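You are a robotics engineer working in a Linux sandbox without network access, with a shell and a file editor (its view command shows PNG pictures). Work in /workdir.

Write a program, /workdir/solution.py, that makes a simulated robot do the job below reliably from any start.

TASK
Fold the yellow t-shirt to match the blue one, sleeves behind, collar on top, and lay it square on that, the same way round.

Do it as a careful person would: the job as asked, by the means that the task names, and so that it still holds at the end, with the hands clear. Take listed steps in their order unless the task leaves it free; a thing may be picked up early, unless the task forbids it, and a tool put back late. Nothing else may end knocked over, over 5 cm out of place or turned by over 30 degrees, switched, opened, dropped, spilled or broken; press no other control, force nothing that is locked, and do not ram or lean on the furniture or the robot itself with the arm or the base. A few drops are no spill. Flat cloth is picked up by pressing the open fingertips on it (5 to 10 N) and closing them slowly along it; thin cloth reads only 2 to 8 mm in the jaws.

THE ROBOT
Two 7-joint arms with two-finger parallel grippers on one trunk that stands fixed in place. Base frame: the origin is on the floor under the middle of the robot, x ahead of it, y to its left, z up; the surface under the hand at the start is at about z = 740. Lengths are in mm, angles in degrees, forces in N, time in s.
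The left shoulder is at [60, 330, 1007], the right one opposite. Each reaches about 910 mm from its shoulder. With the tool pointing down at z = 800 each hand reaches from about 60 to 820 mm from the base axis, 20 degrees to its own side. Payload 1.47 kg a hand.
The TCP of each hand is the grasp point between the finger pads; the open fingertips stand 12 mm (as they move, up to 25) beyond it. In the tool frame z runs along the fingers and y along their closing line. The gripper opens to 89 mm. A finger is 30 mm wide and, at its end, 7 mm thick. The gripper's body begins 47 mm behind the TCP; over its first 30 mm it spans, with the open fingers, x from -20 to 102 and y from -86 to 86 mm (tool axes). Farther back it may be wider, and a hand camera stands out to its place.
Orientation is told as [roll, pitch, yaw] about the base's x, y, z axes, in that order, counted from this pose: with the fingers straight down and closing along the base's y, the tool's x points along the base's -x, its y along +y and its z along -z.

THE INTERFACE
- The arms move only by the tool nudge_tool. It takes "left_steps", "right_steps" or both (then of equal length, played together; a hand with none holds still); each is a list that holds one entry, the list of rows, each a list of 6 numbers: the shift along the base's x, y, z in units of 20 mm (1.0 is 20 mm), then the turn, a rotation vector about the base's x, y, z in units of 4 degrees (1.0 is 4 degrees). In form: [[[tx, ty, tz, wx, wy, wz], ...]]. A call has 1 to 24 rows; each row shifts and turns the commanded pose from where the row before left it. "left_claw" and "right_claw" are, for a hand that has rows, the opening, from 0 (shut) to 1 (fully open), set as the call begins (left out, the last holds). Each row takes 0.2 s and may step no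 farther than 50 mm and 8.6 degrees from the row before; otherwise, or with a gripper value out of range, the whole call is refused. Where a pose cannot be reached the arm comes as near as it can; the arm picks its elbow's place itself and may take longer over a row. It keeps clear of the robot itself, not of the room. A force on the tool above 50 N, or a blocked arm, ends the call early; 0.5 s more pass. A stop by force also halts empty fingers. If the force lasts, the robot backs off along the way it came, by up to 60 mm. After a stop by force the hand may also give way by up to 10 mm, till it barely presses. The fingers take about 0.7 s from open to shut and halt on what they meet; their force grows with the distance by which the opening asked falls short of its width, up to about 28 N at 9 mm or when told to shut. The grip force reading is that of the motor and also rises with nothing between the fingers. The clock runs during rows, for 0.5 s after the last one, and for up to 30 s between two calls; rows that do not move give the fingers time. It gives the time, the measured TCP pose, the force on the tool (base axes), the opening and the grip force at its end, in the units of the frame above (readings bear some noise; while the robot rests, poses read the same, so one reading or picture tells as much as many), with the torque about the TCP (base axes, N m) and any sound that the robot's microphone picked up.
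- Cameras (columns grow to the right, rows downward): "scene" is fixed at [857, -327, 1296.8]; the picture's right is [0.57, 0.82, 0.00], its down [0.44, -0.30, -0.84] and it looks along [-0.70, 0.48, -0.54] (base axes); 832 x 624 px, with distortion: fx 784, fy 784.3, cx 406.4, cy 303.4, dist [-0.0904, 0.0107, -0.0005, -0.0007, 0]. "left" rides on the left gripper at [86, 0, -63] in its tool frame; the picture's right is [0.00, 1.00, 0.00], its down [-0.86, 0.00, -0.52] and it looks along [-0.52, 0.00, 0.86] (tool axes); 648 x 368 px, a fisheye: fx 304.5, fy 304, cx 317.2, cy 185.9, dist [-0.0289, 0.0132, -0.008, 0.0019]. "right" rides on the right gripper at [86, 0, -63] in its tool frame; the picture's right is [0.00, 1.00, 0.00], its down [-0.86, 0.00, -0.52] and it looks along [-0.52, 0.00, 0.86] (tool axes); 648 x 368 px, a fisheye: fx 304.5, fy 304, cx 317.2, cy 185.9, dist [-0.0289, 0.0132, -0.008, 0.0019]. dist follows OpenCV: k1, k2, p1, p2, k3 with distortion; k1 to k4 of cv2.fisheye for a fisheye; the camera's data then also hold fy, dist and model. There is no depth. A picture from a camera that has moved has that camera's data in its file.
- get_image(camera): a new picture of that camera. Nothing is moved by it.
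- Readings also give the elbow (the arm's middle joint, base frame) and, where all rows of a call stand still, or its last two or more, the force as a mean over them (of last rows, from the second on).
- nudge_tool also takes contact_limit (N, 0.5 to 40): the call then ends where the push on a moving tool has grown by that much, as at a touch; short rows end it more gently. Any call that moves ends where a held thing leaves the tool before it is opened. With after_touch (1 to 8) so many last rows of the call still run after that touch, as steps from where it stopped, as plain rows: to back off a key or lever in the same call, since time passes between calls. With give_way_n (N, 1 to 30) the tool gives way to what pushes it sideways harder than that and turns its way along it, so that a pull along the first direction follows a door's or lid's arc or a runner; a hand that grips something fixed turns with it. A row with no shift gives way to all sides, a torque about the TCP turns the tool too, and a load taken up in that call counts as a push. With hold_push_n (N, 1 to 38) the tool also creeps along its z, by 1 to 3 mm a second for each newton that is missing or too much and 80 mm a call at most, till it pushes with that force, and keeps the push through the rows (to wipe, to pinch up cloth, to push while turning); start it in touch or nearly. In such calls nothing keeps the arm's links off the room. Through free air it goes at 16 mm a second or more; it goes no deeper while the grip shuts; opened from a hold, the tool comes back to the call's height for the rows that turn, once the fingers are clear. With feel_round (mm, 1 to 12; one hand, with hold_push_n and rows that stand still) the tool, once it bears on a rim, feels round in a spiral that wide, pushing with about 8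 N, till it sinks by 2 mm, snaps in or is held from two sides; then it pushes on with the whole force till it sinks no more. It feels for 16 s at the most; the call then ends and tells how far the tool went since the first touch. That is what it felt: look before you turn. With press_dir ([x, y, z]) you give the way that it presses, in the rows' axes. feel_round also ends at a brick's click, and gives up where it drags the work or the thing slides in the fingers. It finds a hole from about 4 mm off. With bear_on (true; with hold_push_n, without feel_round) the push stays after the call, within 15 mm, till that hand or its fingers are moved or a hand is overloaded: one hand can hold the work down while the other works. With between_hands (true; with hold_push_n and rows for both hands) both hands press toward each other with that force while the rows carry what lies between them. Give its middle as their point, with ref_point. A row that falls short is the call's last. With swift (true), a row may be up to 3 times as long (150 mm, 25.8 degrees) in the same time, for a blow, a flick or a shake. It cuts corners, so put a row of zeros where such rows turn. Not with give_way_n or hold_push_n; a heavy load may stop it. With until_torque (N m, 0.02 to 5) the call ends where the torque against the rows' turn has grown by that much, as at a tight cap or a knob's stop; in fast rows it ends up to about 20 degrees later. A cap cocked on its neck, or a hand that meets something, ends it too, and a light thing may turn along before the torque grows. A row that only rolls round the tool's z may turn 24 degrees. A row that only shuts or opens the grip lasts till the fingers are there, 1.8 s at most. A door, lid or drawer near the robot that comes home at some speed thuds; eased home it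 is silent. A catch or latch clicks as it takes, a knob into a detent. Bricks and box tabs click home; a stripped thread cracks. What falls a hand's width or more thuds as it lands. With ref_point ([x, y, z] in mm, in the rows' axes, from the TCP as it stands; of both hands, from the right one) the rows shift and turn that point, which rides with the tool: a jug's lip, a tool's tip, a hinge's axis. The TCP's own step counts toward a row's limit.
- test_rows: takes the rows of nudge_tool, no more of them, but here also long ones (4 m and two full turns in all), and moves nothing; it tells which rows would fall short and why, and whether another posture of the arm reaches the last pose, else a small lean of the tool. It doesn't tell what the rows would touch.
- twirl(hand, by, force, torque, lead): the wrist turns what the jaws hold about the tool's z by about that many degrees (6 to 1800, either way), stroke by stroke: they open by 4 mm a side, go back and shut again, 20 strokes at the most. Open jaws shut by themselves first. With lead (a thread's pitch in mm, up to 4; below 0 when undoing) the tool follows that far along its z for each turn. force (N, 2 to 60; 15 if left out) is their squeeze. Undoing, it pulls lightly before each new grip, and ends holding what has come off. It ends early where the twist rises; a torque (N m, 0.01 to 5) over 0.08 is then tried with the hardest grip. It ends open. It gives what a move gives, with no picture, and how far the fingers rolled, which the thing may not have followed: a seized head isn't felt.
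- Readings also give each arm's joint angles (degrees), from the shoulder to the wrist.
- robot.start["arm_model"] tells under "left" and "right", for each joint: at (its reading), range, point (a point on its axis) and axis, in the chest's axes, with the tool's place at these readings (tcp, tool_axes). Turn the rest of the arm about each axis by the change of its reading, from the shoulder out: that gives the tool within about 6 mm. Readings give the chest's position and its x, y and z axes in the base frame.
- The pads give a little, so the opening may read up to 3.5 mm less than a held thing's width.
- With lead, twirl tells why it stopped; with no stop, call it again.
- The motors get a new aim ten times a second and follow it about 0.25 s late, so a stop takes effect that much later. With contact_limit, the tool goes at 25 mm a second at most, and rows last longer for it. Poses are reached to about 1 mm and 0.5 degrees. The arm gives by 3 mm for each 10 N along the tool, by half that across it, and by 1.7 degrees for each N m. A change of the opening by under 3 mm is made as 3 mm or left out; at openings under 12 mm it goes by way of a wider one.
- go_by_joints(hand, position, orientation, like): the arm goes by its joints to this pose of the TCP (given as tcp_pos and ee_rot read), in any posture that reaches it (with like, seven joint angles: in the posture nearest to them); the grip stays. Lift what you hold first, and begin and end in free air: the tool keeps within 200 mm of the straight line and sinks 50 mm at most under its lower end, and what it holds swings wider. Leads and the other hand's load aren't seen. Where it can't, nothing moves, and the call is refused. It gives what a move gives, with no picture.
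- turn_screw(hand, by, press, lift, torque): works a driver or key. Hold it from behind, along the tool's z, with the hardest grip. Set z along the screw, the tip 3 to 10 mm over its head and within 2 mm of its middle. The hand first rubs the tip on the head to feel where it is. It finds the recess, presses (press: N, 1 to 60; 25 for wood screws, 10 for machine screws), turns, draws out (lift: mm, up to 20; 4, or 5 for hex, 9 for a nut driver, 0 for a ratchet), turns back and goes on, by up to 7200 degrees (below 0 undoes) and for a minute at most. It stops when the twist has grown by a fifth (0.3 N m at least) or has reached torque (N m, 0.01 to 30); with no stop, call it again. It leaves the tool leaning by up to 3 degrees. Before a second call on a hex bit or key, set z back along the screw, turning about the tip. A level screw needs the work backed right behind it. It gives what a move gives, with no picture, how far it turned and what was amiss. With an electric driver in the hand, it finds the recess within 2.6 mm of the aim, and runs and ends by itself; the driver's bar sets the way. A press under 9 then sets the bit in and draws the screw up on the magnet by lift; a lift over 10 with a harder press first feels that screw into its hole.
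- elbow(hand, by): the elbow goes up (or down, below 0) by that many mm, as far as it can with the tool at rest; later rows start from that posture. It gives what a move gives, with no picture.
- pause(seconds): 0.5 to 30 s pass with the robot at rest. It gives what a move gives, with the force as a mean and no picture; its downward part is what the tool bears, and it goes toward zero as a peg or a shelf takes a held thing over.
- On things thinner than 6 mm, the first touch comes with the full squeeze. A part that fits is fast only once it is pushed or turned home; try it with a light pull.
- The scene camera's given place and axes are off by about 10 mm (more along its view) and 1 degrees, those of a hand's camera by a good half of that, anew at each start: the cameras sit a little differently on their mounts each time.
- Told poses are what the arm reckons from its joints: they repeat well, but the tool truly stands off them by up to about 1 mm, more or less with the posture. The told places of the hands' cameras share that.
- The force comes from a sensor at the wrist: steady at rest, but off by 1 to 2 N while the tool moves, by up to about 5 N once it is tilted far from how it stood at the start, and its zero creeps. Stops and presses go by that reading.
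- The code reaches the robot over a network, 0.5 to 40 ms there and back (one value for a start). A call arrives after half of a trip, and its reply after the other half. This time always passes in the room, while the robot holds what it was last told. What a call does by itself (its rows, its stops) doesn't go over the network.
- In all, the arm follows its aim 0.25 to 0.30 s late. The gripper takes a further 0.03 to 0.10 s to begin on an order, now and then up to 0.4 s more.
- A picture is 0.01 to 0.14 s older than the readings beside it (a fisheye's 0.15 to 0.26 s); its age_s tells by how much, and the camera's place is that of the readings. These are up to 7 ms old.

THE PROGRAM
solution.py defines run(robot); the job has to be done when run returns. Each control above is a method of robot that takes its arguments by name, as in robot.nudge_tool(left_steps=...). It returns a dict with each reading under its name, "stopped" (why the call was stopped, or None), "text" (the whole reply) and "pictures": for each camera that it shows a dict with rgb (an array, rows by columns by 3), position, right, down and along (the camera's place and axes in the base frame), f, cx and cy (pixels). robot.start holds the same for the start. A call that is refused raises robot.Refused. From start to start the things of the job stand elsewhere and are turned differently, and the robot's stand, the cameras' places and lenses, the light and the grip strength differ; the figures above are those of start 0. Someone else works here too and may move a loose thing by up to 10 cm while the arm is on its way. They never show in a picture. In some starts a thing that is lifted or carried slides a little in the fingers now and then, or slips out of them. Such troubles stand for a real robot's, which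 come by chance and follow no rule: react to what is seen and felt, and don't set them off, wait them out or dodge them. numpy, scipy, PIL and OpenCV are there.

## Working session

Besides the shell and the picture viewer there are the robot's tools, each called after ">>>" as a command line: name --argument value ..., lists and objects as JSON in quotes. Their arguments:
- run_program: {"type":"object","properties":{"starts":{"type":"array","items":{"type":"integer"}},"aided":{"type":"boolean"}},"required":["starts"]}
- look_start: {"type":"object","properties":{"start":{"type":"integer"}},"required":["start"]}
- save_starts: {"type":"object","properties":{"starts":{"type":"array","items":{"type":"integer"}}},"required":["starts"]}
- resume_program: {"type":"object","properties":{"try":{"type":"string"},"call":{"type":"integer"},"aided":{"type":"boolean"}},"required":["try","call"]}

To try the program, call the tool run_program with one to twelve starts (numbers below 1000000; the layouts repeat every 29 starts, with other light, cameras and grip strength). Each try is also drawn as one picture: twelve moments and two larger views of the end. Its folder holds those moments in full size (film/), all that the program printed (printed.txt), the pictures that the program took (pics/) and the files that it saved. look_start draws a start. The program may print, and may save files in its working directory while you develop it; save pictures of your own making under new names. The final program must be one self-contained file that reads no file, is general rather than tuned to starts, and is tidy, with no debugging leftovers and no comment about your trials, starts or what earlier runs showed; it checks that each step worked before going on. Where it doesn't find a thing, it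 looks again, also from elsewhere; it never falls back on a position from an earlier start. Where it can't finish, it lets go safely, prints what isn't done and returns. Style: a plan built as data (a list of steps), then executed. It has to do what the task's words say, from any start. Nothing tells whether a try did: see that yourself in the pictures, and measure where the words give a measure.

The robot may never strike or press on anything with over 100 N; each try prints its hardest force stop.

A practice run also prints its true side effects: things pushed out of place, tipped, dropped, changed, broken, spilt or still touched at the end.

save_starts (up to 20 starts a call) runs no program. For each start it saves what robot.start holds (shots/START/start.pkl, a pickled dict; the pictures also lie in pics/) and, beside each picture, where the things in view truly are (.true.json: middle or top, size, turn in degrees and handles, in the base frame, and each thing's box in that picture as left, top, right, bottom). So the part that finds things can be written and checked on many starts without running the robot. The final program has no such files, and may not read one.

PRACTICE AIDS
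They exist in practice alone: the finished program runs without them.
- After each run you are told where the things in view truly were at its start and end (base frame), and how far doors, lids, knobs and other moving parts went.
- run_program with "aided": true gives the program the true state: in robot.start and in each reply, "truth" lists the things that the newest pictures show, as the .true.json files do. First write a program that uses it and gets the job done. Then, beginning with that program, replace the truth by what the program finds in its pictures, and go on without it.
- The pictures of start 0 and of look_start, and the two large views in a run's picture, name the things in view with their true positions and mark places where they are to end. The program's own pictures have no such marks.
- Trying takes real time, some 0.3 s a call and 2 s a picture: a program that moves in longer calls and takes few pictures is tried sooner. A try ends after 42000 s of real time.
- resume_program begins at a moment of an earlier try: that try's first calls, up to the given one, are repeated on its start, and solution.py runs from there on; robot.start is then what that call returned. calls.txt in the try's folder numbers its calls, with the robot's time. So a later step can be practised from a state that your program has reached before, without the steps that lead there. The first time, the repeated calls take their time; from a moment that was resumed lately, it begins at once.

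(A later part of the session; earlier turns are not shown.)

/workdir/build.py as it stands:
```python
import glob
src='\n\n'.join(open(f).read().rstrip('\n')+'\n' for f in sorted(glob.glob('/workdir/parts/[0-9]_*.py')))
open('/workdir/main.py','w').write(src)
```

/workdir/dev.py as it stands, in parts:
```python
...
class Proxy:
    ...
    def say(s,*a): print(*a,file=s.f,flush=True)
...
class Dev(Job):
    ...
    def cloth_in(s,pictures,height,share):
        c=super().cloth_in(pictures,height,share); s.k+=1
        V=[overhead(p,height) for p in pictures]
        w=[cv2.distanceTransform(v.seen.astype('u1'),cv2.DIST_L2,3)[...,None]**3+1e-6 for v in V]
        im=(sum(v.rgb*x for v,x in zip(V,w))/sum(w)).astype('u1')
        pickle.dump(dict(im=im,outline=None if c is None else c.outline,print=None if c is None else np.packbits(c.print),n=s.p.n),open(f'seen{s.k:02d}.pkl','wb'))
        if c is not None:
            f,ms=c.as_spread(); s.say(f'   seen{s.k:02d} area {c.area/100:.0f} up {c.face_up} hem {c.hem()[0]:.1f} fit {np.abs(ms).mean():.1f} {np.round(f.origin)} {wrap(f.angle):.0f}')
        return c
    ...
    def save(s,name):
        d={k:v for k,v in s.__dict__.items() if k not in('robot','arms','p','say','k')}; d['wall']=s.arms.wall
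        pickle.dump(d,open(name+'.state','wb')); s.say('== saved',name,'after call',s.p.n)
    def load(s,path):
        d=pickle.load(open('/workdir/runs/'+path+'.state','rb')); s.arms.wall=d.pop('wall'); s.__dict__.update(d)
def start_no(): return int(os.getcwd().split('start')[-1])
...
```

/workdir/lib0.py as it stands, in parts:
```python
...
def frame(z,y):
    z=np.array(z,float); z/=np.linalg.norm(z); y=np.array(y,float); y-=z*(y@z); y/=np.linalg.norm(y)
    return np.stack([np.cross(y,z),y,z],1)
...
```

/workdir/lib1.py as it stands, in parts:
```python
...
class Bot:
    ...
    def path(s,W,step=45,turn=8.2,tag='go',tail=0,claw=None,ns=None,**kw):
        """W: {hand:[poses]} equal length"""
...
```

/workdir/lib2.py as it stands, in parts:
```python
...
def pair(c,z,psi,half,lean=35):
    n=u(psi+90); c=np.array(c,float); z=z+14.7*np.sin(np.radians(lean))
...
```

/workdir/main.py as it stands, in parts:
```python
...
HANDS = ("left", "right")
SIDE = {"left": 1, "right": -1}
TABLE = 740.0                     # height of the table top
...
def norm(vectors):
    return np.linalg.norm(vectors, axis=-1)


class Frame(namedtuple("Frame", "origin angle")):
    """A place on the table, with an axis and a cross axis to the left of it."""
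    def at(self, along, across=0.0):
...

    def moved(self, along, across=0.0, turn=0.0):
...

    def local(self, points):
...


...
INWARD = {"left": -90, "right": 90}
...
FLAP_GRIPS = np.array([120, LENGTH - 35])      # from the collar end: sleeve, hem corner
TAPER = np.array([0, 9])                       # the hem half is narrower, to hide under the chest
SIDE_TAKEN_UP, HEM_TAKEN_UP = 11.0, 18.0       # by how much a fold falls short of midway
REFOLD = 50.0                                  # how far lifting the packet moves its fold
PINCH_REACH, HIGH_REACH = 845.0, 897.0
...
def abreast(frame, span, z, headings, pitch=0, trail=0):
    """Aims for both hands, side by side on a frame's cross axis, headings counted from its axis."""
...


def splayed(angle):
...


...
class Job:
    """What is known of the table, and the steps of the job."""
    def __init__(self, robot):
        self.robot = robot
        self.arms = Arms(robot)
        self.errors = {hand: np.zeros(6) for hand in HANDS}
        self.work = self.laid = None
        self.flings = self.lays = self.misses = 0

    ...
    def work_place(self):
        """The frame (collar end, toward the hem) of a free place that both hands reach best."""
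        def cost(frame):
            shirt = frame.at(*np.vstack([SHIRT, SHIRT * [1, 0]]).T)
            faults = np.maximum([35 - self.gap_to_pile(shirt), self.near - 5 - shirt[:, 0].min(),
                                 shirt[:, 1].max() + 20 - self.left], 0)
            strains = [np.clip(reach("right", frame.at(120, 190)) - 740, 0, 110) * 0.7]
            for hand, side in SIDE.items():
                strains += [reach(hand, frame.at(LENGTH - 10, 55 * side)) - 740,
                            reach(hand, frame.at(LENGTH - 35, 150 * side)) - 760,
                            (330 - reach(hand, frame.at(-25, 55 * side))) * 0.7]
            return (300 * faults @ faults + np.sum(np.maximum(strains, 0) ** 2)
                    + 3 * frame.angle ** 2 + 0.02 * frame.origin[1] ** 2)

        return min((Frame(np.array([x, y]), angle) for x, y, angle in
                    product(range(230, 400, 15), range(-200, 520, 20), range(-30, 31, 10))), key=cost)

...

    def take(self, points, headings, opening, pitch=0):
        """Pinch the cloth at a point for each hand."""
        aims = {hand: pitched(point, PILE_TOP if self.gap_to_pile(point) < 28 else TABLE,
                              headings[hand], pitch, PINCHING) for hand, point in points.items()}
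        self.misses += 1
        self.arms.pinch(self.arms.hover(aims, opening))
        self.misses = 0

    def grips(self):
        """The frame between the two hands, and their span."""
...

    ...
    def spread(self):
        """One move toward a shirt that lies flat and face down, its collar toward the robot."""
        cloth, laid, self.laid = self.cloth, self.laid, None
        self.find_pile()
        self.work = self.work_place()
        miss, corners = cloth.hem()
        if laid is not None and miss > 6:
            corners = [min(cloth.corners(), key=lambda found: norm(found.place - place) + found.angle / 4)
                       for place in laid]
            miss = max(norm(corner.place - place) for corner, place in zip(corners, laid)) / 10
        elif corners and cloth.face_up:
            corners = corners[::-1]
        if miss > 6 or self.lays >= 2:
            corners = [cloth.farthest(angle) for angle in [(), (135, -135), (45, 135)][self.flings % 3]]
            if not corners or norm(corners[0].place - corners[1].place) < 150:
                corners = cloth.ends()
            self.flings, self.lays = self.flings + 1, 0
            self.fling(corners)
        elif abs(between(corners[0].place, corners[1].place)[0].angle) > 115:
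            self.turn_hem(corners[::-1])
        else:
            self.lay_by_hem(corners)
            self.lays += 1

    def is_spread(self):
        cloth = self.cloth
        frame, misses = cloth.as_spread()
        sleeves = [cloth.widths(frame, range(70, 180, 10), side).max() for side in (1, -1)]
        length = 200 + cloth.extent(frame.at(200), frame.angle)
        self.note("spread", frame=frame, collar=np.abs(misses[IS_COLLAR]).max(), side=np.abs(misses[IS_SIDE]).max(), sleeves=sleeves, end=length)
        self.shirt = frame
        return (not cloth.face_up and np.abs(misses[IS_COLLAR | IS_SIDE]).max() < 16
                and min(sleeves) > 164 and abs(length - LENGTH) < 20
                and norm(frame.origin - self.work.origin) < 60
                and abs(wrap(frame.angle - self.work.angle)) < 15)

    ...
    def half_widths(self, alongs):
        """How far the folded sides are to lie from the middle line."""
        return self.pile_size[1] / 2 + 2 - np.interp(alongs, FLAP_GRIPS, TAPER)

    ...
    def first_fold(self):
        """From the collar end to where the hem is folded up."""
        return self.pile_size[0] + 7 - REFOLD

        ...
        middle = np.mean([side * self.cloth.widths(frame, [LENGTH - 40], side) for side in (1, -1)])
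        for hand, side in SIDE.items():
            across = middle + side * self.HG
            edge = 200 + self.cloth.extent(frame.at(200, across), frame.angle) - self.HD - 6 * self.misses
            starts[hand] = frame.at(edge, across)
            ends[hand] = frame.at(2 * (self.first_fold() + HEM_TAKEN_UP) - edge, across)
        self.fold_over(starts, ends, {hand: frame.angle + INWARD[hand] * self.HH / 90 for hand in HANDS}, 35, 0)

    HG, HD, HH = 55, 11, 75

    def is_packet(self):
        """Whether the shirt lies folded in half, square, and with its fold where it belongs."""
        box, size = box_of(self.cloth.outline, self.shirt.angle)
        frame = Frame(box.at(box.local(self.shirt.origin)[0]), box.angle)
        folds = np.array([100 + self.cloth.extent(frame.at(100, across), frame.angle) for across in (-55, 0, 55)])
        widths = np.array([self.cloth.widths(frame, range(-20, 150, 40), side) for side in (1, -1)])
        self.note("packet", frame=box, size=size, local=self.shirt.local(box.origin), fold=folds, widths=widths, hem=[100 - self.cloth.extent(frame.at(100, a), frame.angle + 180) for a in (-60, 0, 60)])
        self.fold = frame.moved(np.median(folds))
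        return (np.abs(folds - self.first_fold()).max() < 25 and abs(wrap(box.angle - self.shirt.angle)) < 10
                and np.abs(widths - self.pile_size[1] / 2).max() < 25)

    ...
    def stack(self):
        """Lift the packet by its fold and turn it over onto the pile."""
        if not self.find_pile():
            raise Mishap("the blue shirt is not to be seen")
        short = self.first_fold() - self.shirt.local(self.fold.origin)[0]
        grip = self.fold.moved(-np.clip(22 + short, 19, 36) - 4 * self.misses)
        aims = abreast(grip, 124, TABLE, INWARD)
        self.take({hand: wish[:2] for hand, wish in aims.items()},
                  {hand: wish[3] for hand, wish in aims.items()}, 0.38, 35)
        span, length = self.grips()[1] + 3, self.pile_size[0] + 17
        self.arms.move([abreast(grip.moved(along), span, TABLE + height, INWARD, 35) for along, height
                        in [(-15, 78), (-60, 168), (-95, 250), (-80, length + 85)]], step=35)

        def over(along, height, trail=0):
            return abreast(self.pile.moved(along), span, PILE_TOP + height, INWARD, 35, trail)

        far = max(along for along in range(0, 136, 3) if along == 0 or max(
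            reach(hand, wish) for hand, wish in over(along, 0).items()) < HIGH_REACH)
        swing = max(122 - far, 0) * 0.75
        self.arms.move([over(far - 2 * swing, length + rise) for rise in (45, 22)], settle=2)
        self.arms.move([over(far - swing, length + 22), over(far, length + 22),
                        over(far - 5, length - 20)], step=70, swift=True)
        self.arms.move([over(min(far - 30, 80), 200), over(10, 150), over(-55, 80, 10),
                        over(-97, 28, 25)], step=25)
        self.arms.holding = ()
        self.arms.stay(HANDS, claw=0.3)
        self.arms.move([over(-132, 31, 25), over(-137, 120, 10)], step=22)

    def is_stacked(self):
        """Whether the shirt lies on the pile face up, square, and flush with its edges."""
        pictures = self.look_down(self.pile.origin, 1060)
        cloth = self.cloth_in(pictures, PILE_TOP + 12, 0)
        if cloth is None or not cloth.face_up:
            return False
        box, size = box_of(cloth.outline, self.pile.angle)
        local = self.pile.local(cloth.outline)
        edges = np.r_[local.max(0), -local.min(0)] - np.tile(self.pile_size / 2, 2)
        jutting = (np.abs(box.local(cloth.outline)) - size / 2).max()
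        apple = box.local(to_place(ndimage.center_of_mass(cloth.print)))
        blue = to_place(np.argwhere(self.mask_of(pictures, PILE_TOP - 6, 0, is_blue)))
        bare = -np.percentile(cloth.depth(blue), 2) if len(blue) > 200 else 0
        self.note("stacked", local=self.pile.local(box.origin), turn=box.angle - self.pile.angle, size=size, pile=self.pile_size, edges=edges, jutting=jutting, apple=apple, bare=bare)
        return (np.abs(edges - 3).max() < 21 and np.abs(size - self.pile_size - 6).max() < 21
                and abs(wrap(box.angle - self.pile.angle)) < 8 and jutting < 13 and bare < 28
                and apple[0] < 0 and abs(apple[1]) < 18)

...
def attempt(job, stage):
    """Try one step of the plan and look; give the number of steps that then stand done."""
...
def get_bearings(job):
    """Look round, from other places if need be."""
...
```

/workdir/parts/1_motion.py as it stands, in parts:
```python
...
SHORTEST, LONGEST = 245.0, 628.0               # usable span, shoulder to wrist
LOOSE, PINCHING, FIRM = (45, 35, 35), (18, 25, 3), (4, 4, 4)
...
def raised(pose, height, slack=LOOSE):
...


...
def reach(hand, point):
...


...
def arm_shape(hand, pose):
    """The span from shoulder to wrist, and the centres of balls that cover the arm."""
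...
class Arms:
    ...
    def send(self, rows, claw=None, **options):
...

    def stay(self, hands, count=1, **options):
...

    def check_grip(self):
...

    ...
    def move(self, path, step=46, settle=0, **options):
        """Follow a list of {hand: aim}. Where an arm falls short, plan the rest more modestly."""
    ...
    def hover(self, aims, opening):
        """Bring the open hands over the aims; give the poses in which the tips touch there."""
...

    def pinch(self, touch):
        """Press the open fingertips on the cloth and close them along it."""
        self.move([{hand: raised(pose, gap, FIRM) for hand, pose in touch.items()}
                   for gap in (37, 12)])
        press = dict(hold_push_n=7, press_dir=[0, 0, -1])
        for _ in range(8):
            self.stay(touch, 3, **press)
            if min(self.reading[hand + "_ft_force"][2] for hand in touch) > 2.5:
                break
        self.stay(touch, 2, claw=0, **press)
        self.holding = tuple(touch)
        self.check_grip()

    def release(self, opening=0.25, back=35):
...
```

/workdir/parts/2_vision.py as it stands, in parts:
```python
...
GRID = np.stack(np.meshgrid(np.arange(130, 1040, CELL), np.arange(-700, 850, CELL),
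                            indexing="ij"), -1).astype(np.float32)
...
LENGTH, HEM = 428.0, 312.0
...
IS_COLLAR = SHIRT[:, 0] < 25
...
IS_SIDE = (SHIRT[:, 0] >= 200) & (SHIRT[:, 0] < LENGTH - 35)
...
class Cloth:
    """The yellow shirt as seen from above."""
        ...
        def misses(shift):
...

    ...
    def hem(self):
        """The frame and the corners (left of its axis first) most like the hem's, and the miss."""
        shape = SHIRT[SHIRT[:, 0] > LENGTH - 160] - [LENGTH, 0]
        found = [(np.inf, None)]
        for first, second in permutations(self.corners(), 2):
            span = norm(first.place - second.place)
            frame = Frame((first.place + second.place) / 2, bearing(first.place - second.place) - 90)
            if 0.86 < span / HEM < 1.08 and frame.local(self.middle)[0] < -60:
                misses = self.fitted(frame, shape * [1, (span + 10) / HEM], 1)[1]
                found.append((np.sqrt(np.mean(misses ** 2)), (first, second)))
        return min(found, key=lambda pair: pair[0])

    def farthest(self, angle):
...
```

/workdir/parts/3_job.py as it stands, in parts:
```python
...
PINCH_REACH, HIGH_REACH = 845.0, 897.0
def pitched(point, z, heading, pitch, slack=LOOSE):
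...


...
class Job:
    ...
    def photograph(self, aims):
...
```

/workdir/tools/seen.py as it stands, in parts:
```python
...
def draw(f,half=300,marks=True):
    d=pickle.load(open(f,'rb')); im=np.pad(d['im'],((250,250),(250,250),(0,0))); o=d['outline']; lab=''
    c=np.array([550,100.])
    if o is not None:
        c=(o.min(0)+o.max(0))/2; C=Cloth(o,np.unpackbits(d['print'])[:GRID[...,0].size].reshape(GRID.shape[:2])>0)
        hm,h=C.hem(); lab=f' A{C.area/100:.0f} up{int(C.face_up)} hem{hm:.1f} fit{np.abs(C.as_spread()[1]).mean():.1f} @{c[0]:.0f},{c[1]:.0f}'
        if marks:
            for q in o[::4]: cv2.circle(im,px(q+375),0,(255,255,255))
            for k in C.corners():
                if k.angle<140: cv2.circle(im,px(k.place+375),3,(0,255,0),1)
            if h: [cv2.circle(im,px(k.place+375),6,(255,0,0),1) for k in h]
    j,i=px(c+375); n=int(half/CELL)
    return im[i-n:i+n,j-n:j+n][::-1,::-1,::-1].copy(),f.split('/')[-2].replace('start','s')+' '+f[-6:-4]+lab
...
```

View /workdir/runs/021_start0/film.png

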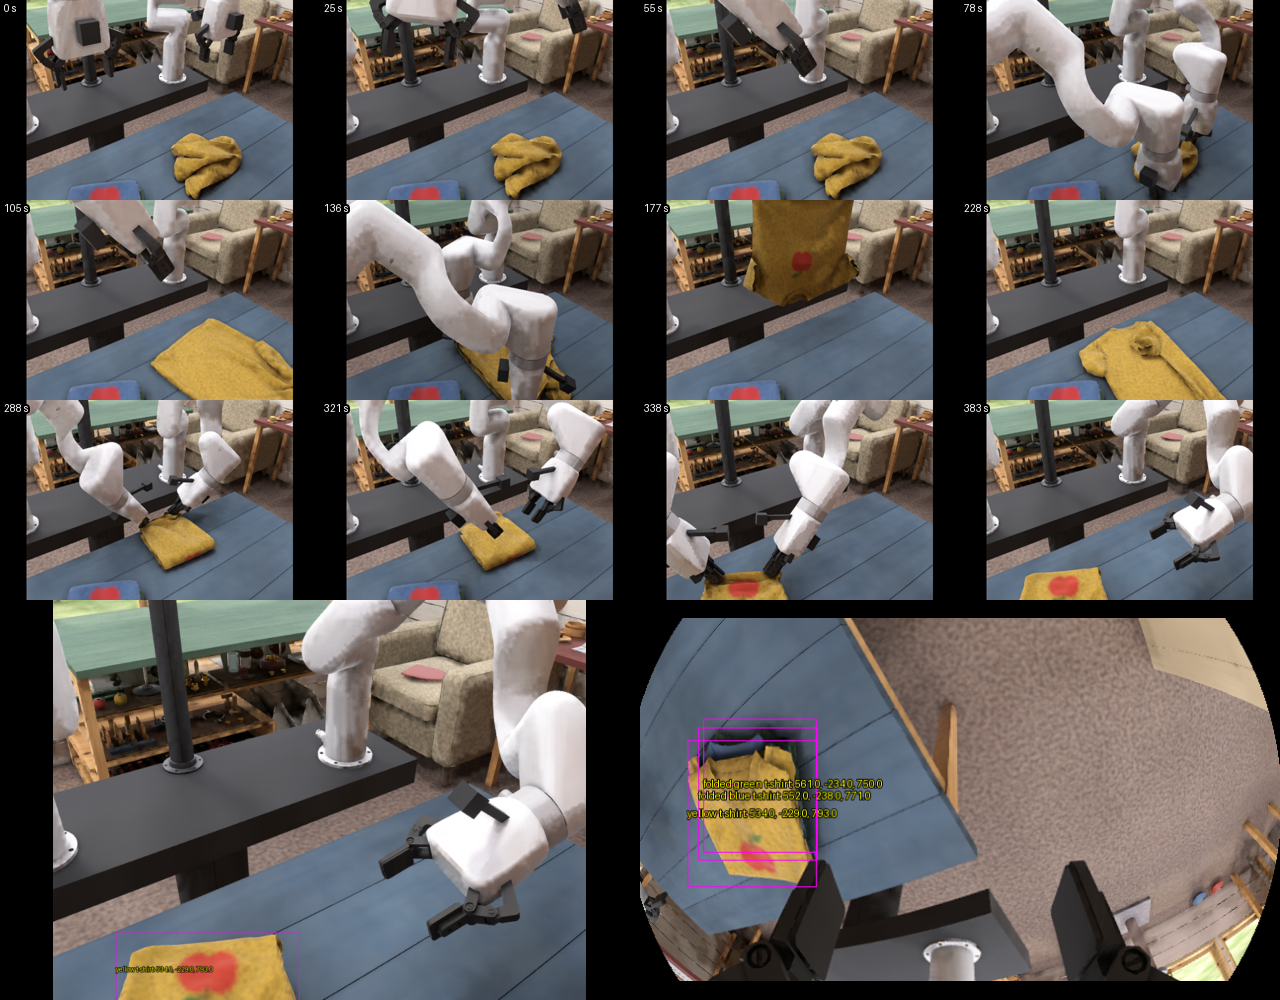

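```bash
cd /workdir
python3 - <<'E'
p='parts/3_job.py'; s=open(p).read()
def rep(a,b):
    global s
    assert a in s,a
    s=s.replace(a,b)
rep("REFOLD = 50.0                                  # how far lifting the packet moves its fold","REFOLD = 34.0                                  # how far lifting the packet moves its fold\nHIDDEN = 10.0                                  # by how much the pile is larger than its blue top")
rep("TAPER = np.array([0, 9]) ","TAPER = np.array([0, 8]) ")
rep("return self.pile_size[1] / 2 + 2 - np.interp","return self.pile_size[1] / 2 - np.interp")
rep("return self.pile_size[0] + 7 - REFOLD","return self.pile_size[0] + HIDDEN - REFOLD")
rep('''            strains = [np.clip(reach("right", frame.at(120, 190)) - 740, 0, 110) * 0.7]
            for hand, side in SIDE.items():
                strains += [reach(hand, frame.at(LENGTH - 10, 55 * side)) - 740,
                            reach(hand, frame.at(LENGTH - 35, 150 * side)) - 760,
                            (330 - reach(hand, frame.at(-25, 55 * side))) * 0.7]
            return (300 * faults @ faults + np.sum(np.maximum(strains, 0) ** 2)
                    + 3 * frame.angle ** 2 + 0.02 * frame.origin[1] ** 2)
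''','''            strains = [np.clip(reach("right", frame.at(120, 190)) - 760, 0, 90) * 0.5]
            for hand, wish in abreast(frame.moved(LENGTH - 10), 100, TABLE, splayed(62), 35).items():
                strains += [arm_shape(hand, wish)[0] - LONGEST + 25,
                            reach(hand, frame.at(LENGTH - 35, 150 * SIDE[hand])) - 770,
                            (320 - reach(hand, frame.at(0, 50 * SIDE[hand]))) * 0.6]
            return (300 * faults @ faults + np.sum(np.maximum(strains, 0) ** 2)
                    + 5 * frame.angle ** 2 + 0.02 * frame.origin[1] ** 2)
''')
rep("product(range(230, 400, 15), range(-200, 520, 20), range(-30, 31, 10))","product(self.near + np.arange(-5, 125, 15), range(-160, 520, 20), range(-30, 16, 5))")
rep('''        miss, corners = cloth.hem()
        if laid is not None and miss > 6:
            corners = [min(cloth.corners(), key=lambda found: norm(found.place - place) + found.angle / 4)
                       for place in laid]
            miss = max(norm(corner.place - place) for corner, place in zip(corners, laid)) / 10
        elif corners and cloth.face_up:
            corners = corners[::-1]
        if miss > 6 or self.lays >= 2:
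''','''        corners = [cloth.corner_near(place) for place in laid]
        if not corners or None in corners:
            corners = cloth.hem()
        if not corners or self.lays >= 3:
''')
rep("cloth, laid, self.laid = self.cloth, self.laid, None","cloth, laid, self.laid = self.cloth, self.laid, []")
rep("        self.work = self.laid = None\n","        self.work, self.laid = None, []\n")
rep("and min(sleeves) > 164 and abs(length - LENGTH) < 20","and min(sleeves) > 176 and abs(length - LENGTH) < 16")
rep("np.abs(misses[IS_COLLAR | IS_SIDE]).max() < 16","np.abs(misses[IS_COLLAR | IS_SIDE]).max() < 19")
rep("HG, HD, HH = 55, 11, 75","HG, HD, HH = 55, 11, 75\n    PS, PD, PO, PF, PT = 100, 17, 0.38, 7, 5.0")
rep("range(-20, 150, 40), side)","range(40, 170, 40), side)")
rep('''    def take(self, points, headings, opening, pitch=0):''','''    def take(self, points, headings, opening, pitch=0, force=7):''')
rep("self.arms.pinch(self.arms.hover(aims, opening))","self.arms.pinch(self.arms.hover(aims, opening), force)")
rep('''        short = self.first_fold() - self.shirt.local(self.fold.origin)[0]
        grip = self.fold.moved(-np.clip(22 + short, 19, 36) - 4 * self.misses)
        aims = abreast(grip, 124, TABLE, INWARD)
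        self.take({hand: wish[:2] for hand, wish in aims.items()},
                  {hand: wish[3] for hand, wish in aims.items()}, 0.38, 35)
        span, length = self.grips()[1] + 3, self.pile_size[0] + 17
''','''        grip = self.fold.moved(-self.PD - 4 * self.misses)
        self.take({hand: grip.at(0, side * self.PS / 2) for hand, side in SIDE.items()},
                  {hand: grip.angle + INWARD[hand] for hand in HANDS}, self.PO, 35, self.PF)
        for _ in range(2):
            thin = [hand for hand in HANDS if self.arms.reading[hand + "_grip_width"] < self.PT]
            if thin:
                self.arms.pinch_more(thin, self.PO, self.PF)
        span = self.grips()[1] + 1
        length = self.shirt.local(self.fold.origin)[0] + REFOLD - 11
''')
rep("for along in range(0, 136, 3)","for along in range(0, 124, 3)")
rep("swing = max(122 - far, 0) * 0.75","swing = max(118 - far, 0) * 0.75")
rep("over(far - 5, length - 20)], step=70","over(far - 2, length - 20)], step=70")
rep('''        self.arms.move([over(min(far - 30, 80), 200), over(10, 150), over(-55, 80, 10),
                        over(-97, 28, 25)], step=25)''','''        end = 16 - length / 2
        self.arms.move([over(min(far - 25, end + 170), 182), over(end + 103, 135), over(end + 42, 75, 10),
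                        over(end, 28, 25)], step=25)''')
rep("[over(-132, 31, 25), over(-137, 120, 10)]","[over(end - 35, 31, 25), over(end - 40, 120, 10)]")
rep('''        return (np.abs(edges - 3).max() < 21 and np.abs(size - self.pile_size - 6).max() < 21''','''        return (np.abs(edges - HIDDEN).max() < 21 and np.abs(size - self.pile_size - 2 * HIDDEN).max() < 21''')
open(p,'w').write(s)

p='parts/2_vision.py'; s=open(p).read()
rep('''        """The frame and the corners (left of its axis first) most like the hem's, and the miss."""''','''        """The hem's corners, if they show; first the one that is left when laid face down."""''')
rep("found = [(np.inf, None)]","found = [(6.0, ())]")
rep('''        return min(found, key=lambda pair: pair[0])
''','''        corners = min(found, key=lambda pair: pair[0])[1]
        return corners[::-1] if self.face_up else corners

    def corner_near(self, place):
        near = [corner for corner in self.corners() if norm(corner.place - place) < 60]
        return min(near, key=lambda corner: norm(corner.place - place) + corner.angle / 2, default=None)
''')
open(p,'w').write(s)

p='parts/1_motion.py'; s=open(p).read()
rep('''    def pinch(self, touch):
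        """Press the open fingertips on the cloth and close them along it."""
        self.move([{hand: raised(pose, gap, FIRM) for hand, pose in touch.items()}
                   for gap in (37, 12)])
        press = dict(hold_push_n=7, press_dir=[0, 0, -1])
        for _ in range(8):
            self.stay(touch, 3, **press)
            if min(self.reading[hand + "_ft_force"][2] for hand in touch) > 2.5:
                break
        self.stay(touch, 2, claw=0, **press)
        self.holding = tuple(touch)
        self.check_grip()
''','''    def press_and_close(self, hands, force):
        press = dict(hold_push_n=force, press_dir=[0, 0, -1])
        for _ in range(8):
            self.stay(hands, 3, **press)
            if min(self.reading[hand + "_ft_force"][2] for hand in hands) > 0.4 * force:
                break
        self.stay(hands, 2, claw=0, **press)

    def pinch(self, touch, force):
        """Press the open fingertips on the cloth and close them along it."""
        self.move([{hand: raised(pose, gap, FIRM) for hand, pose in touch.items()}
                   for gap in (37, 12)])
        self.press_and_close(touch, force)
        self.holding = tuple(touch)
        self.check_grip()

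    def pinch_more(self, hands, opening, force):
        """Open these hands just above their ridge of cloth and gather the next layers into it."""
        self.send(dict.fromkeys(hands, [[0, 0, 0.5, 0, 0, 0]]))
        self.stay(hands, claw=opening)
        self.press_and_close(hands, force)
        self.check_grip()
''')
open(p,'w').write(s)
for p in('dev.py','tools/seen.py'):
    s=open(p).read()
    s=s.replace("hem {c.hem()[0]:.1f}","hem {len(c.hem())}").replace("hm,h=C.hem()","h=C.hem()").replace("hem{hm:.1f} ","")
    open(p,'w').write(s)
E
python3 build.py; sed -i 's/j.work.moved(60),(232,180)/j.work.moved(88),(215,180)/' /tmp/t1.py; cp /tmp/t1.py tools/t1.py; (python3 tools/t1.py 0 2 4 6 & python3 tools/t1.py 17 18 15 7; wait)
cat > /tmp/chk.py <<'E'
import sys,glob,pickle; sys.path[:0]=['/workdir','/workdir/tools']
from main import *
def cloth(f):
    d=pickle.load(open(f,'rb')); return Cloth(d['outline'],np.unpackbits(d['print'])[:GRID[...,0].size].reshape(GRID.shape[:2])>0)
for d in sorted(glob.glob('runs/02[01]_*')):
    f=glob.glob(d+'/a1.state')+glob.glob(d+'/s0_1.state'); st=pickle.load(open(f[0],'rb'))
    if st['laid'] is None: continue
    c=cloth(d+'/seen04.pkl'); print(d,[(None if k is None else (np.round(k.place-p).tolist(),round(k.angle),round(k.outward))) for p in st['laid'] for k in [c.corner_near(p)]])
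E
python3 /tmp/chk.py
```

```text
0 table 283 pile [ 548. -239.] -26 work Frame(origin=array([278.,  80.]), angle=0) 11
False
21
2 table 349 pile [ 580. -103.] 0 work Frame(origin=array([359., 240.]), angle=-10) 10
False
19
4 table 349 pile [566.  19.] -28 work Frame(origin=array([359., 400.]), angle=-20) 11
False
20
6 table 349 pile [ 634. -193.] 28 work Frame(origin=array([344., 120.]), angle=0) 11
False
20
17 table 284 pile [458.  22.] 17 work Frame(origin=array([294.5, 400. ]), angle=-15) 12
False
21
18 table 283 pile [ 614. -327.] -26 work Frame(origin=array([278.,   0.]), angle=0) 10
False
19
15 table 349 pile [ 567. -156.] 18 work Frame(origin=array([344., 180.]), angle=-5) 11
False
19
7 table 349 pile [ 585. -149.] 30 work Frame(origin=array([344., 200.]), angle=-5) 11
False
20
runs/020_start0 [([-11.0, -32.0], 109, -53), ([-26.0, 2.0], 137, -164)]
runs/020_start1 [([-6.0, -29.0], 115, -44), ([-20.0, 4.0], 135, -155)]
runs/020_start11 [([-9.0, -36.0], 110, -48), ([-26.0, 13.0], 134, -165)]
runs/020_start2 [([19.0, 1.0], 114, -26), ([2.0, -24.0], 116, -132)]
runs/020_start6 [([-8.0, -25.0], 134, -52), ([-16.0, 0.0], 132, -149)]
runs/020_start9 [([-2.0, -27.0], 119, -49), ([-21.0, 10.0], 130, -166)]
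runs/021_start0 [([-4.0, -34.0], 116, -50), ([-25.0, 8.0], 138, -161)]
runs/021_start18 [([16.0, -17.0], 129, -37), ([10.0, -28.0], 104, -132)]
runs/021_start2 [([3.0, -3.0], 109, -12), ([-6.0, -18.0], 106, -124)]
runs/021_start24 [([-0.0, -27.0], 113, -48), ([-16.0, -3.0], 125, -148)]
runs/021_start4 [([9.0, -22.0], 125, -61), ([-29.0, 9.0], 128, -168)]
runs/021_start9 [([1.0, -23.0], 120, -45), ([-18.0, -12.0], 111, -138)]
```

```bash
cd /workdir && python3 - <<'E'
p='parts/3_job.py'; s=open(p).read()
def rep(a,b):
    global s
    assert a in s,a
    s=s.replace(a,b)
rep("""- 760, 0, 90) * 0.5]""","""- 760, 0, 90) * 0.5,
                       self.near + 28 - frame.origin[0]]""")
rep("- LONGEST + 25,","- LONGEST + 10,")
open(p,'w').write(s)
E
python3 build.py; cat > /tmp/wp.py <<'E'
import sys,json; sys.path[:0]=['/workdir']
from main import *
NEAR={0:300,1:249,11:251,2:352,6:349,9:251,4:349,18:301,24:300,3:350,7:350,15:350,16:350,17:200}
LEFT={0:485,1:483,11:482,2:633,6:533,9:482,4:730,18:381,24:384}
for n in range(29):
    T=[t for f in('right','scene','left') for t in json.load(open(f'/workdir/shots/{n}/pics/000_{f}.true.json'))['things']]
    b=[t for t in T if 'blue' in t['name']][0]
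    j=Job.__new__(Job); j.pile=Frame(np.array(b['centre'][:2]),b['yaw']+90); j.pile_size=np.array([219,179.]); j.near=NEAR.get(n,270); j.left=LEFT.get(n,b['centre'][1]+720)
    w=j.work_place(); print(n,j.near,b['centre'][:2],w.origin,w.angle,'sleeve',round(reach('right',w.at(120,190))),'hemR',round(reach('right',w.at(418,-50))),'hemL',round(reach('left',w.at(418,50))))
E
python3 /tmp/wp.py
```

```text
0 300 [552.0, -238.0] [340 120] 0 sleeve 755 hemR 804 hemL 716
1 249 [508.0, -228.0] [334 140] 0 sleeve 769 hemR 809 hemL 706
2 352 [584.0, -102.0] [362 260] -10 sleeve 882 hemR 846 hemL 728
3 350 [533.0, -388.0] [375   0] 0 sleeve 678 hemR 785 hemL 785
4 349 [570.0, 16.0] [374 400] -20 sleeve 997 hemR 876 hemL 724
5 270 [463.0, -223.0] [325 100] 0 sleeve 730 hemR 782 hemL 706
6 349 [638.0, -192.0] [359 140] 0 sleeve 782 hemR 831 hemL 731
7 350 [589.0, -148.0] [360 200] -5 sleeve 832 hemR 839 hemL 730
8 270 [494.0, -379.0] [310   0] 0 sleeve 638 hemR 724 hemL 724
9 251 [465.0, -253.0] [351  60] 0 sleeve 711 hemR 786 hemL 742
10 270 [559.0, -288.0] [310  40] 0 sleeve 671 hemR 741 hemL 710
11 251 [463.0, -257.0] [321  80] 0 sleeve 711 hemR 769 hemL 708
12 270 [446.0, -332.0] [310   0] 0 sleeve 638 hemR 724 hemL 724
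13 270 [544.0, -167.0] [340 180] 0 sleeve 806 hemR 836 hemL 705
14 270 [471.0, -257.0] [310  80] 0 sleeve 705 hemR 759 hemL 697
15 350 [571.0, -155.0] [360 180] -5 sleeve 815 hemR 829 hemL 734
16 350 [598.0, -318.0] [375  20] 0 sleeve 693 hemR 792 hemL 778
17 200 [461.0, 20.0] [300 400] -15 sleeve 971 hemR 853 hemL 657
18 301 [619.0, -328.0] [341   0] 0 sleeve 657 hemR 753 hemL 753
19 270 [476.0, -143.0] [310 180] 0 sleeve 792 hemR 811 hemL 675
20 270 [434.0, -356.0] [310   0] 0 sleeve 638 hemR 724 hemL 724
21 270 [488.0, -273.0] [310  60] 0 sleeve 688 hemR 750 hemL 703
22 270 [495.0, -266.0] [310  60] 0 sleeve 688 hemR 750 hemL 703
23 270 [421.0, -223.0] [340 120] 0 sleeve 755 hemR 804 hemL 716
24 300 [546.0, -421.0] [340   0] 0 sleeve 656 hemR 752 hemL 752
25 270 [450.0, -257.0] [310  80] 0 sleeve 705 hemR 759 hemL 697
26 270 [539.0, -267.0] [355  60] 0 sleeve 713 hemR 790 hemL 746
27 270 [489.0, -380.0] [310   0] 0 sleeve 638 hemR 724 hemL 724
28 270 [528.0, -285.0] [310  80] 0 sleeve 705 hemR 759 hemL 697
```

```bash
cd /workdir && python3 - <<'E'
p='parts/3_job.py'; s=open(p).read()
a="""- LONGEST + 10,
"""
assert a in s
s=s.replace(a,a+"""                            (reach(hand, wish) - PINCH_REACH + 15) * 2.5,
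""")
open(p,'w').write(s)
E
python3 build.py; python3 /tmp/wp.py | grep -E "^(2|4|17|6|7|13) "
cat > solution.py <<'E'
import sys; sys.path.insert(0,'/workdir')
from dev import *
V={1:(100,17,.38,7),11:(100,22,.5,7),18:(100,17,.38,10),6:(124,17,.38,7),17:(100,17,.38,7),22:(100,12,.38,7)}
def run(robot):
    j=Dev(robot); j.p.extra=('stack/move',); j.PS,j.PD,j.PO,j.PF=V[start_no()]
    get_bearings(j); j.say('table',j.near,j.arms.wall,j.left,'pile',np.round(j.pile.origin),round(j.pile.angle),j.pile_size,'work',j.work)
    stage=0
    for k in range(10):
        new=attempt(j,stage); j.say('STAGE',stage,'->',new); print(stage,'->',new,end='; ')
        if stage>0 and not j.misses: new=stage+1
        stage=new; j.save(f's{stage}_{k}')
        if stage==5: break
    j.photograph({'left':pitched(j.pile.at(-60,210),900,j.pile.angle-75,70)})
E
python3 tools/t1.py 11
```

```text
2 352 [584.0, -102.0] [362 280] -15 sleeve 894 hemR 828 hemL 727
4 349 [570.0, 16.0] [374 460] -30 sleeve 1031 hemR 844 hemL 702
6 349 [638.0, -192.0] [359 140] 0 sleeve 782 hemR 831 hemL 731
7 350 [589.0, -148.0] [360 200] -5 sleeve 832 hemR 839 hemL 730
13 270 [544.0, -167.0] [340 200] -5 sleeve 822 hemR 822 hemL 710
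17 200 [461.0, 20.0] [285 440] -20 sleeve 993 hemR 835 hemL 635
11 table 283 pile [ 460. -258.] -20 work Frame(origin=array([353.,  60.]), angle=0) 10
False
18
```

>>> run_program --starts '[1,11,18,6,17,22]' --aided true

```text
start 1: the program ran to its end; ended at 382 s after 181 calls; force stops 0; side effects: none; picture: runs/022_start1/film.png
truly, at the start (base frame, mm): yellow t-shirt middle [490.0, 69.0, 766.0], its own corners (two of the hem, then the upper outer ends) [[509.0, 70.0, 741.0], [456.0, 110.0, 741.0], [422.0, 135.0, 745.0], [579.0, 26.0, 741.0]], the middle of its top edge [446.0, 175.0, 741.0], 24% lying open; folded blue t-shirt middle [508.0, -228.0, 771.0], turned -117.0 degrees; folded green t-shirt middle [516.0, -224.0, 750.0], turned -120.0 degrees
truly, at the end (base frame, mm): yellow t-shirt middle [482.0, -215.0, 795.0], its own corners (two of the hem, then the upper outer ends) [[602.0, -216.0, 789.0], [536.0, -314.0, 787.0], [487.0, -269.0, 790.0], [495.0, -189.0, 799.0]], the middle of its top edge [586.0, -258.0, 785.0], 28% lying open; folded blue t-shirt middle [508.0, -228.0, 771.0], turned -117.0 degrees; folded green t-shirt middle [516.0, -224.0, 750.0], turned -120.0 degrees
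0 -> 0; 0 -> 0; 0 -> 1; 1 -> 2; 2 -> 3; 3 -> 4; 4 -> 0;

start 11: the program ran to its end; ended at 375 s after 181 calls; force stops 0; side effects: none; picture: runs/022_start11/film.png
truly, at the start (base frame, mm): yellow t-shirt middle [487.0, 11.0, 766.0], its own corners (two of the hem, then the upper outer ends) [[504.0, 2.0, 741.0], [480.0, 64.0, 741.0], [464.0, 103.0, 745.0], [540.0, -72.0, 741.0]], the middle of its top edge [506.0, 125.0, 741.0], 24% lying open; folded blue t-shirt middle [463.0, -257.0, 771.0], turned -110.0 degrees; folded green t-shirt middle [473.0, -254.0, 750.0], turned -113.0 degrees
truly, at the end (base frame, mm): yellow t-shirt middle [414.0, -237.0, 794.0], its own corners (two of the hem, then the upper outer ends) [[534.0, -228.0, 788.0], [490.0, -312.0, 786.0], [433.0, -308.0, 797.0], [431.0, -268.0, 806.0]], the middle of its top edge [516.0, -272.0, 784.0], 26% lying open; folded blue t-shirt middle [463.0, -257.0, 771.0], turned -110.0 degrees; folded green t-shirt middle [473.0, -254.0, 750.0], turned -113.0 degrees
0 -> 0; 0 -> 0; 0 -> 1; 1 -> 2; 2 -> 3; 3 -> 4; 4 -> 0;

start 18: the program ran to its end; ended at 369 s after 181 calls; force stops 0; side effects: none; picture: runs/022_start18/film.png
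truly, at the start (base frame, mm): yellow t-shirt middle [478.0, -27.0, 766.0], its own corners (two of the hem, then the upper outer ends) [[497.0, -29.0, 741.0], [450.0, 19.0, 741.0], [420.0, 48.0, 745.0], [560.0, -82.0, 741.0]], the middle of its top edge [449.0, 85.0, 741.0], 24% lying open; folded blue t-shirt middle [619.0, -328.0, 771.0], turned -116.0 degrees; folded green t-shirt middle [628.0, -324.0, 750.0], turned -118.0 degrees
truly, at the end (base frame, mm): yellow t-shirt middle [591.0, -310.0, 798.0], its own corners (two of the hem, then the upper outer ends) [[686.0, -263.0, 784.0], [610.0, -420.0, 784.0], [637.0, -325.0, 790.0], [644.0, -295.0, 794.0]], the middle of its top edge [664.0, -359.0, 783.0], 28% lying open; folded blue t-shirt middle [619.0, -328.0, 771.0], turned -116.0 degrees; folded green t-shirt middle [628.0, -324.0, 750.0], turned -118.0 degrees
0 -> 0; 0 -> 0; 0 -> 1; 1 -> 2; 2 -> 3; 3 -> 4; 4 -> 0;

start 6: the program ran to its end; ended at 380 s after 182 calls; force stops 0; side effects: none; picture: runs/022_start6/film.png
truly, at the start (base frame, mm): yellow t-shirt middle [609.0, 119.0, 766.0], its own corners (two of the hem, then the upper outer ends) [[628.0, 120.0, 741.0], [574.0, 159.0, 741.0], [539.0, 183.0, 745.0], [699.0, 79.0, 741.0]], the middle of its top edge [562.0, 224.0, 741.0], 24% lying open; folded blue t-shirt middle [638.0, -192.0, 771.0], turned -62.0 degrees; folded green t-shirt middle [644.0, -187.0, 750.0], turned -65.0 degrees
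truly, at the end (base frame, mm): yellow t-shirt middle [627.0, -211.0, 795.0], its own corners (two of the hem, then the upper outer ends) [[688.0, -107.0, 787.0], [733.0, -215.0, 793.0], [672.0, -197.0, 788.0], [637.0, -161.0, 796.0]], the middle of its top edge [719.0, -159.0, 783.0], 28% lying open; folded blue t-shirt middle [638.0, -192.0, 771.0], turned -62.0 degrees; folded green t-shirt middle [644.0, -187.0, 750.0], turned -65.0 degrees
0 -> 0; 0 -> 0; 0 -> 1; 1 -> 2; 2 -> 3; 3 -> 4; 4 -> 5;

start 17: the program ran to its end; ended at 416 s after 195 calls; force stops 0; side effects: none; picture: runs/022_start17/film.png
truly, at the start (base frame, mm): yellow t-shirt middle [377.0, 361.0, 766.0], its own corners (two of the hem, then the upper outer ends) [[394.0, 352.0, 741.0], [368.0, 414.0, 741.0], [351.0, 452.0, 745.0], [432.0, 279.0, 741.0]], the middle of its top edge [392.0, 475.0, 741.0], 24% lying open; folded blue t-shirt middle [461.0, 20.0, 771.0], turned -73.0 degrees; folded green t-shirt middle [470.0, 31.0, 750.0], turned -75.0 degrees
truly, at the end (base frame, mm): yellow t-shirt middle [437.0, 17.0, 795.0], its own corners (two of the hem, then the upper outer ends) [[476.0, 109.0, 790.0], [545.0, -5.0, 798.0], [494.0, -17.0, 789.0], [452.0, 27.0, 786.0]], the middle of its top edge [551.0, 57.0, 783.0], 30% lying open; folded blue t-shirt middle [461.0, 20.0, 771.0], turned -73.0 degrees; folded green t-shirt middle [470.0, 31.0, 750.0], turned -75.0 degrees
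0 -> 0; 0 -> 0; 0 -> 1; 1 -> 2; 2 -> 3; 3 -> 4; 4 -> 5;

start 22: the program ran to its end; ended at 393 s after 189 calls; force stops 0; side effects: none; picture: runs/022_start22/film.png
truly, at the start (base frame, mm): yellow t-shirt middle [565.0, 8.0, 766.0], its own corners (two of the hem, then the upper outer ends) [[583.0, 2.0, 741.0], [546.0, 58.0, 741.0], [522.0, 92.0, 745.0], [635.0, -62.0, 741.0]], the middle of its top edge [559.0, 122.0, 741.0], 24% lying open; folded blue t-shirt middle [495.0, -266.0, 771.0], turned -88.0 degrees; folded green t-shirt middle [505.0, -261.0, 750.0], turned -91.0 degrees
truly, at the end (base frame, mm): yellow t-shirt middle [472.0, -266.0, 793.0], its own corners (two of the hem, then the upper outer ends) [[565.0, -200.0, 797.0], [574.0, -312.0, 796.0], [512.0, -315.0, 791.0], [499.0, -285.0, 801.0]], the middle of its top edge [582.0, -270.0, 783.0], 29% lying open; folded blue t-shirt middle [495.0, -266.0, 771.0], turned -88.0 degrees; folded green t-shirt middle [505.0, -261.0, 750.0], turned -91.0 degrees
0 -> 0; 0 -> 0; 0 -> 1; 1 -> 2; 2 -> 3; 3 -> 4; 4 -> 5;
```

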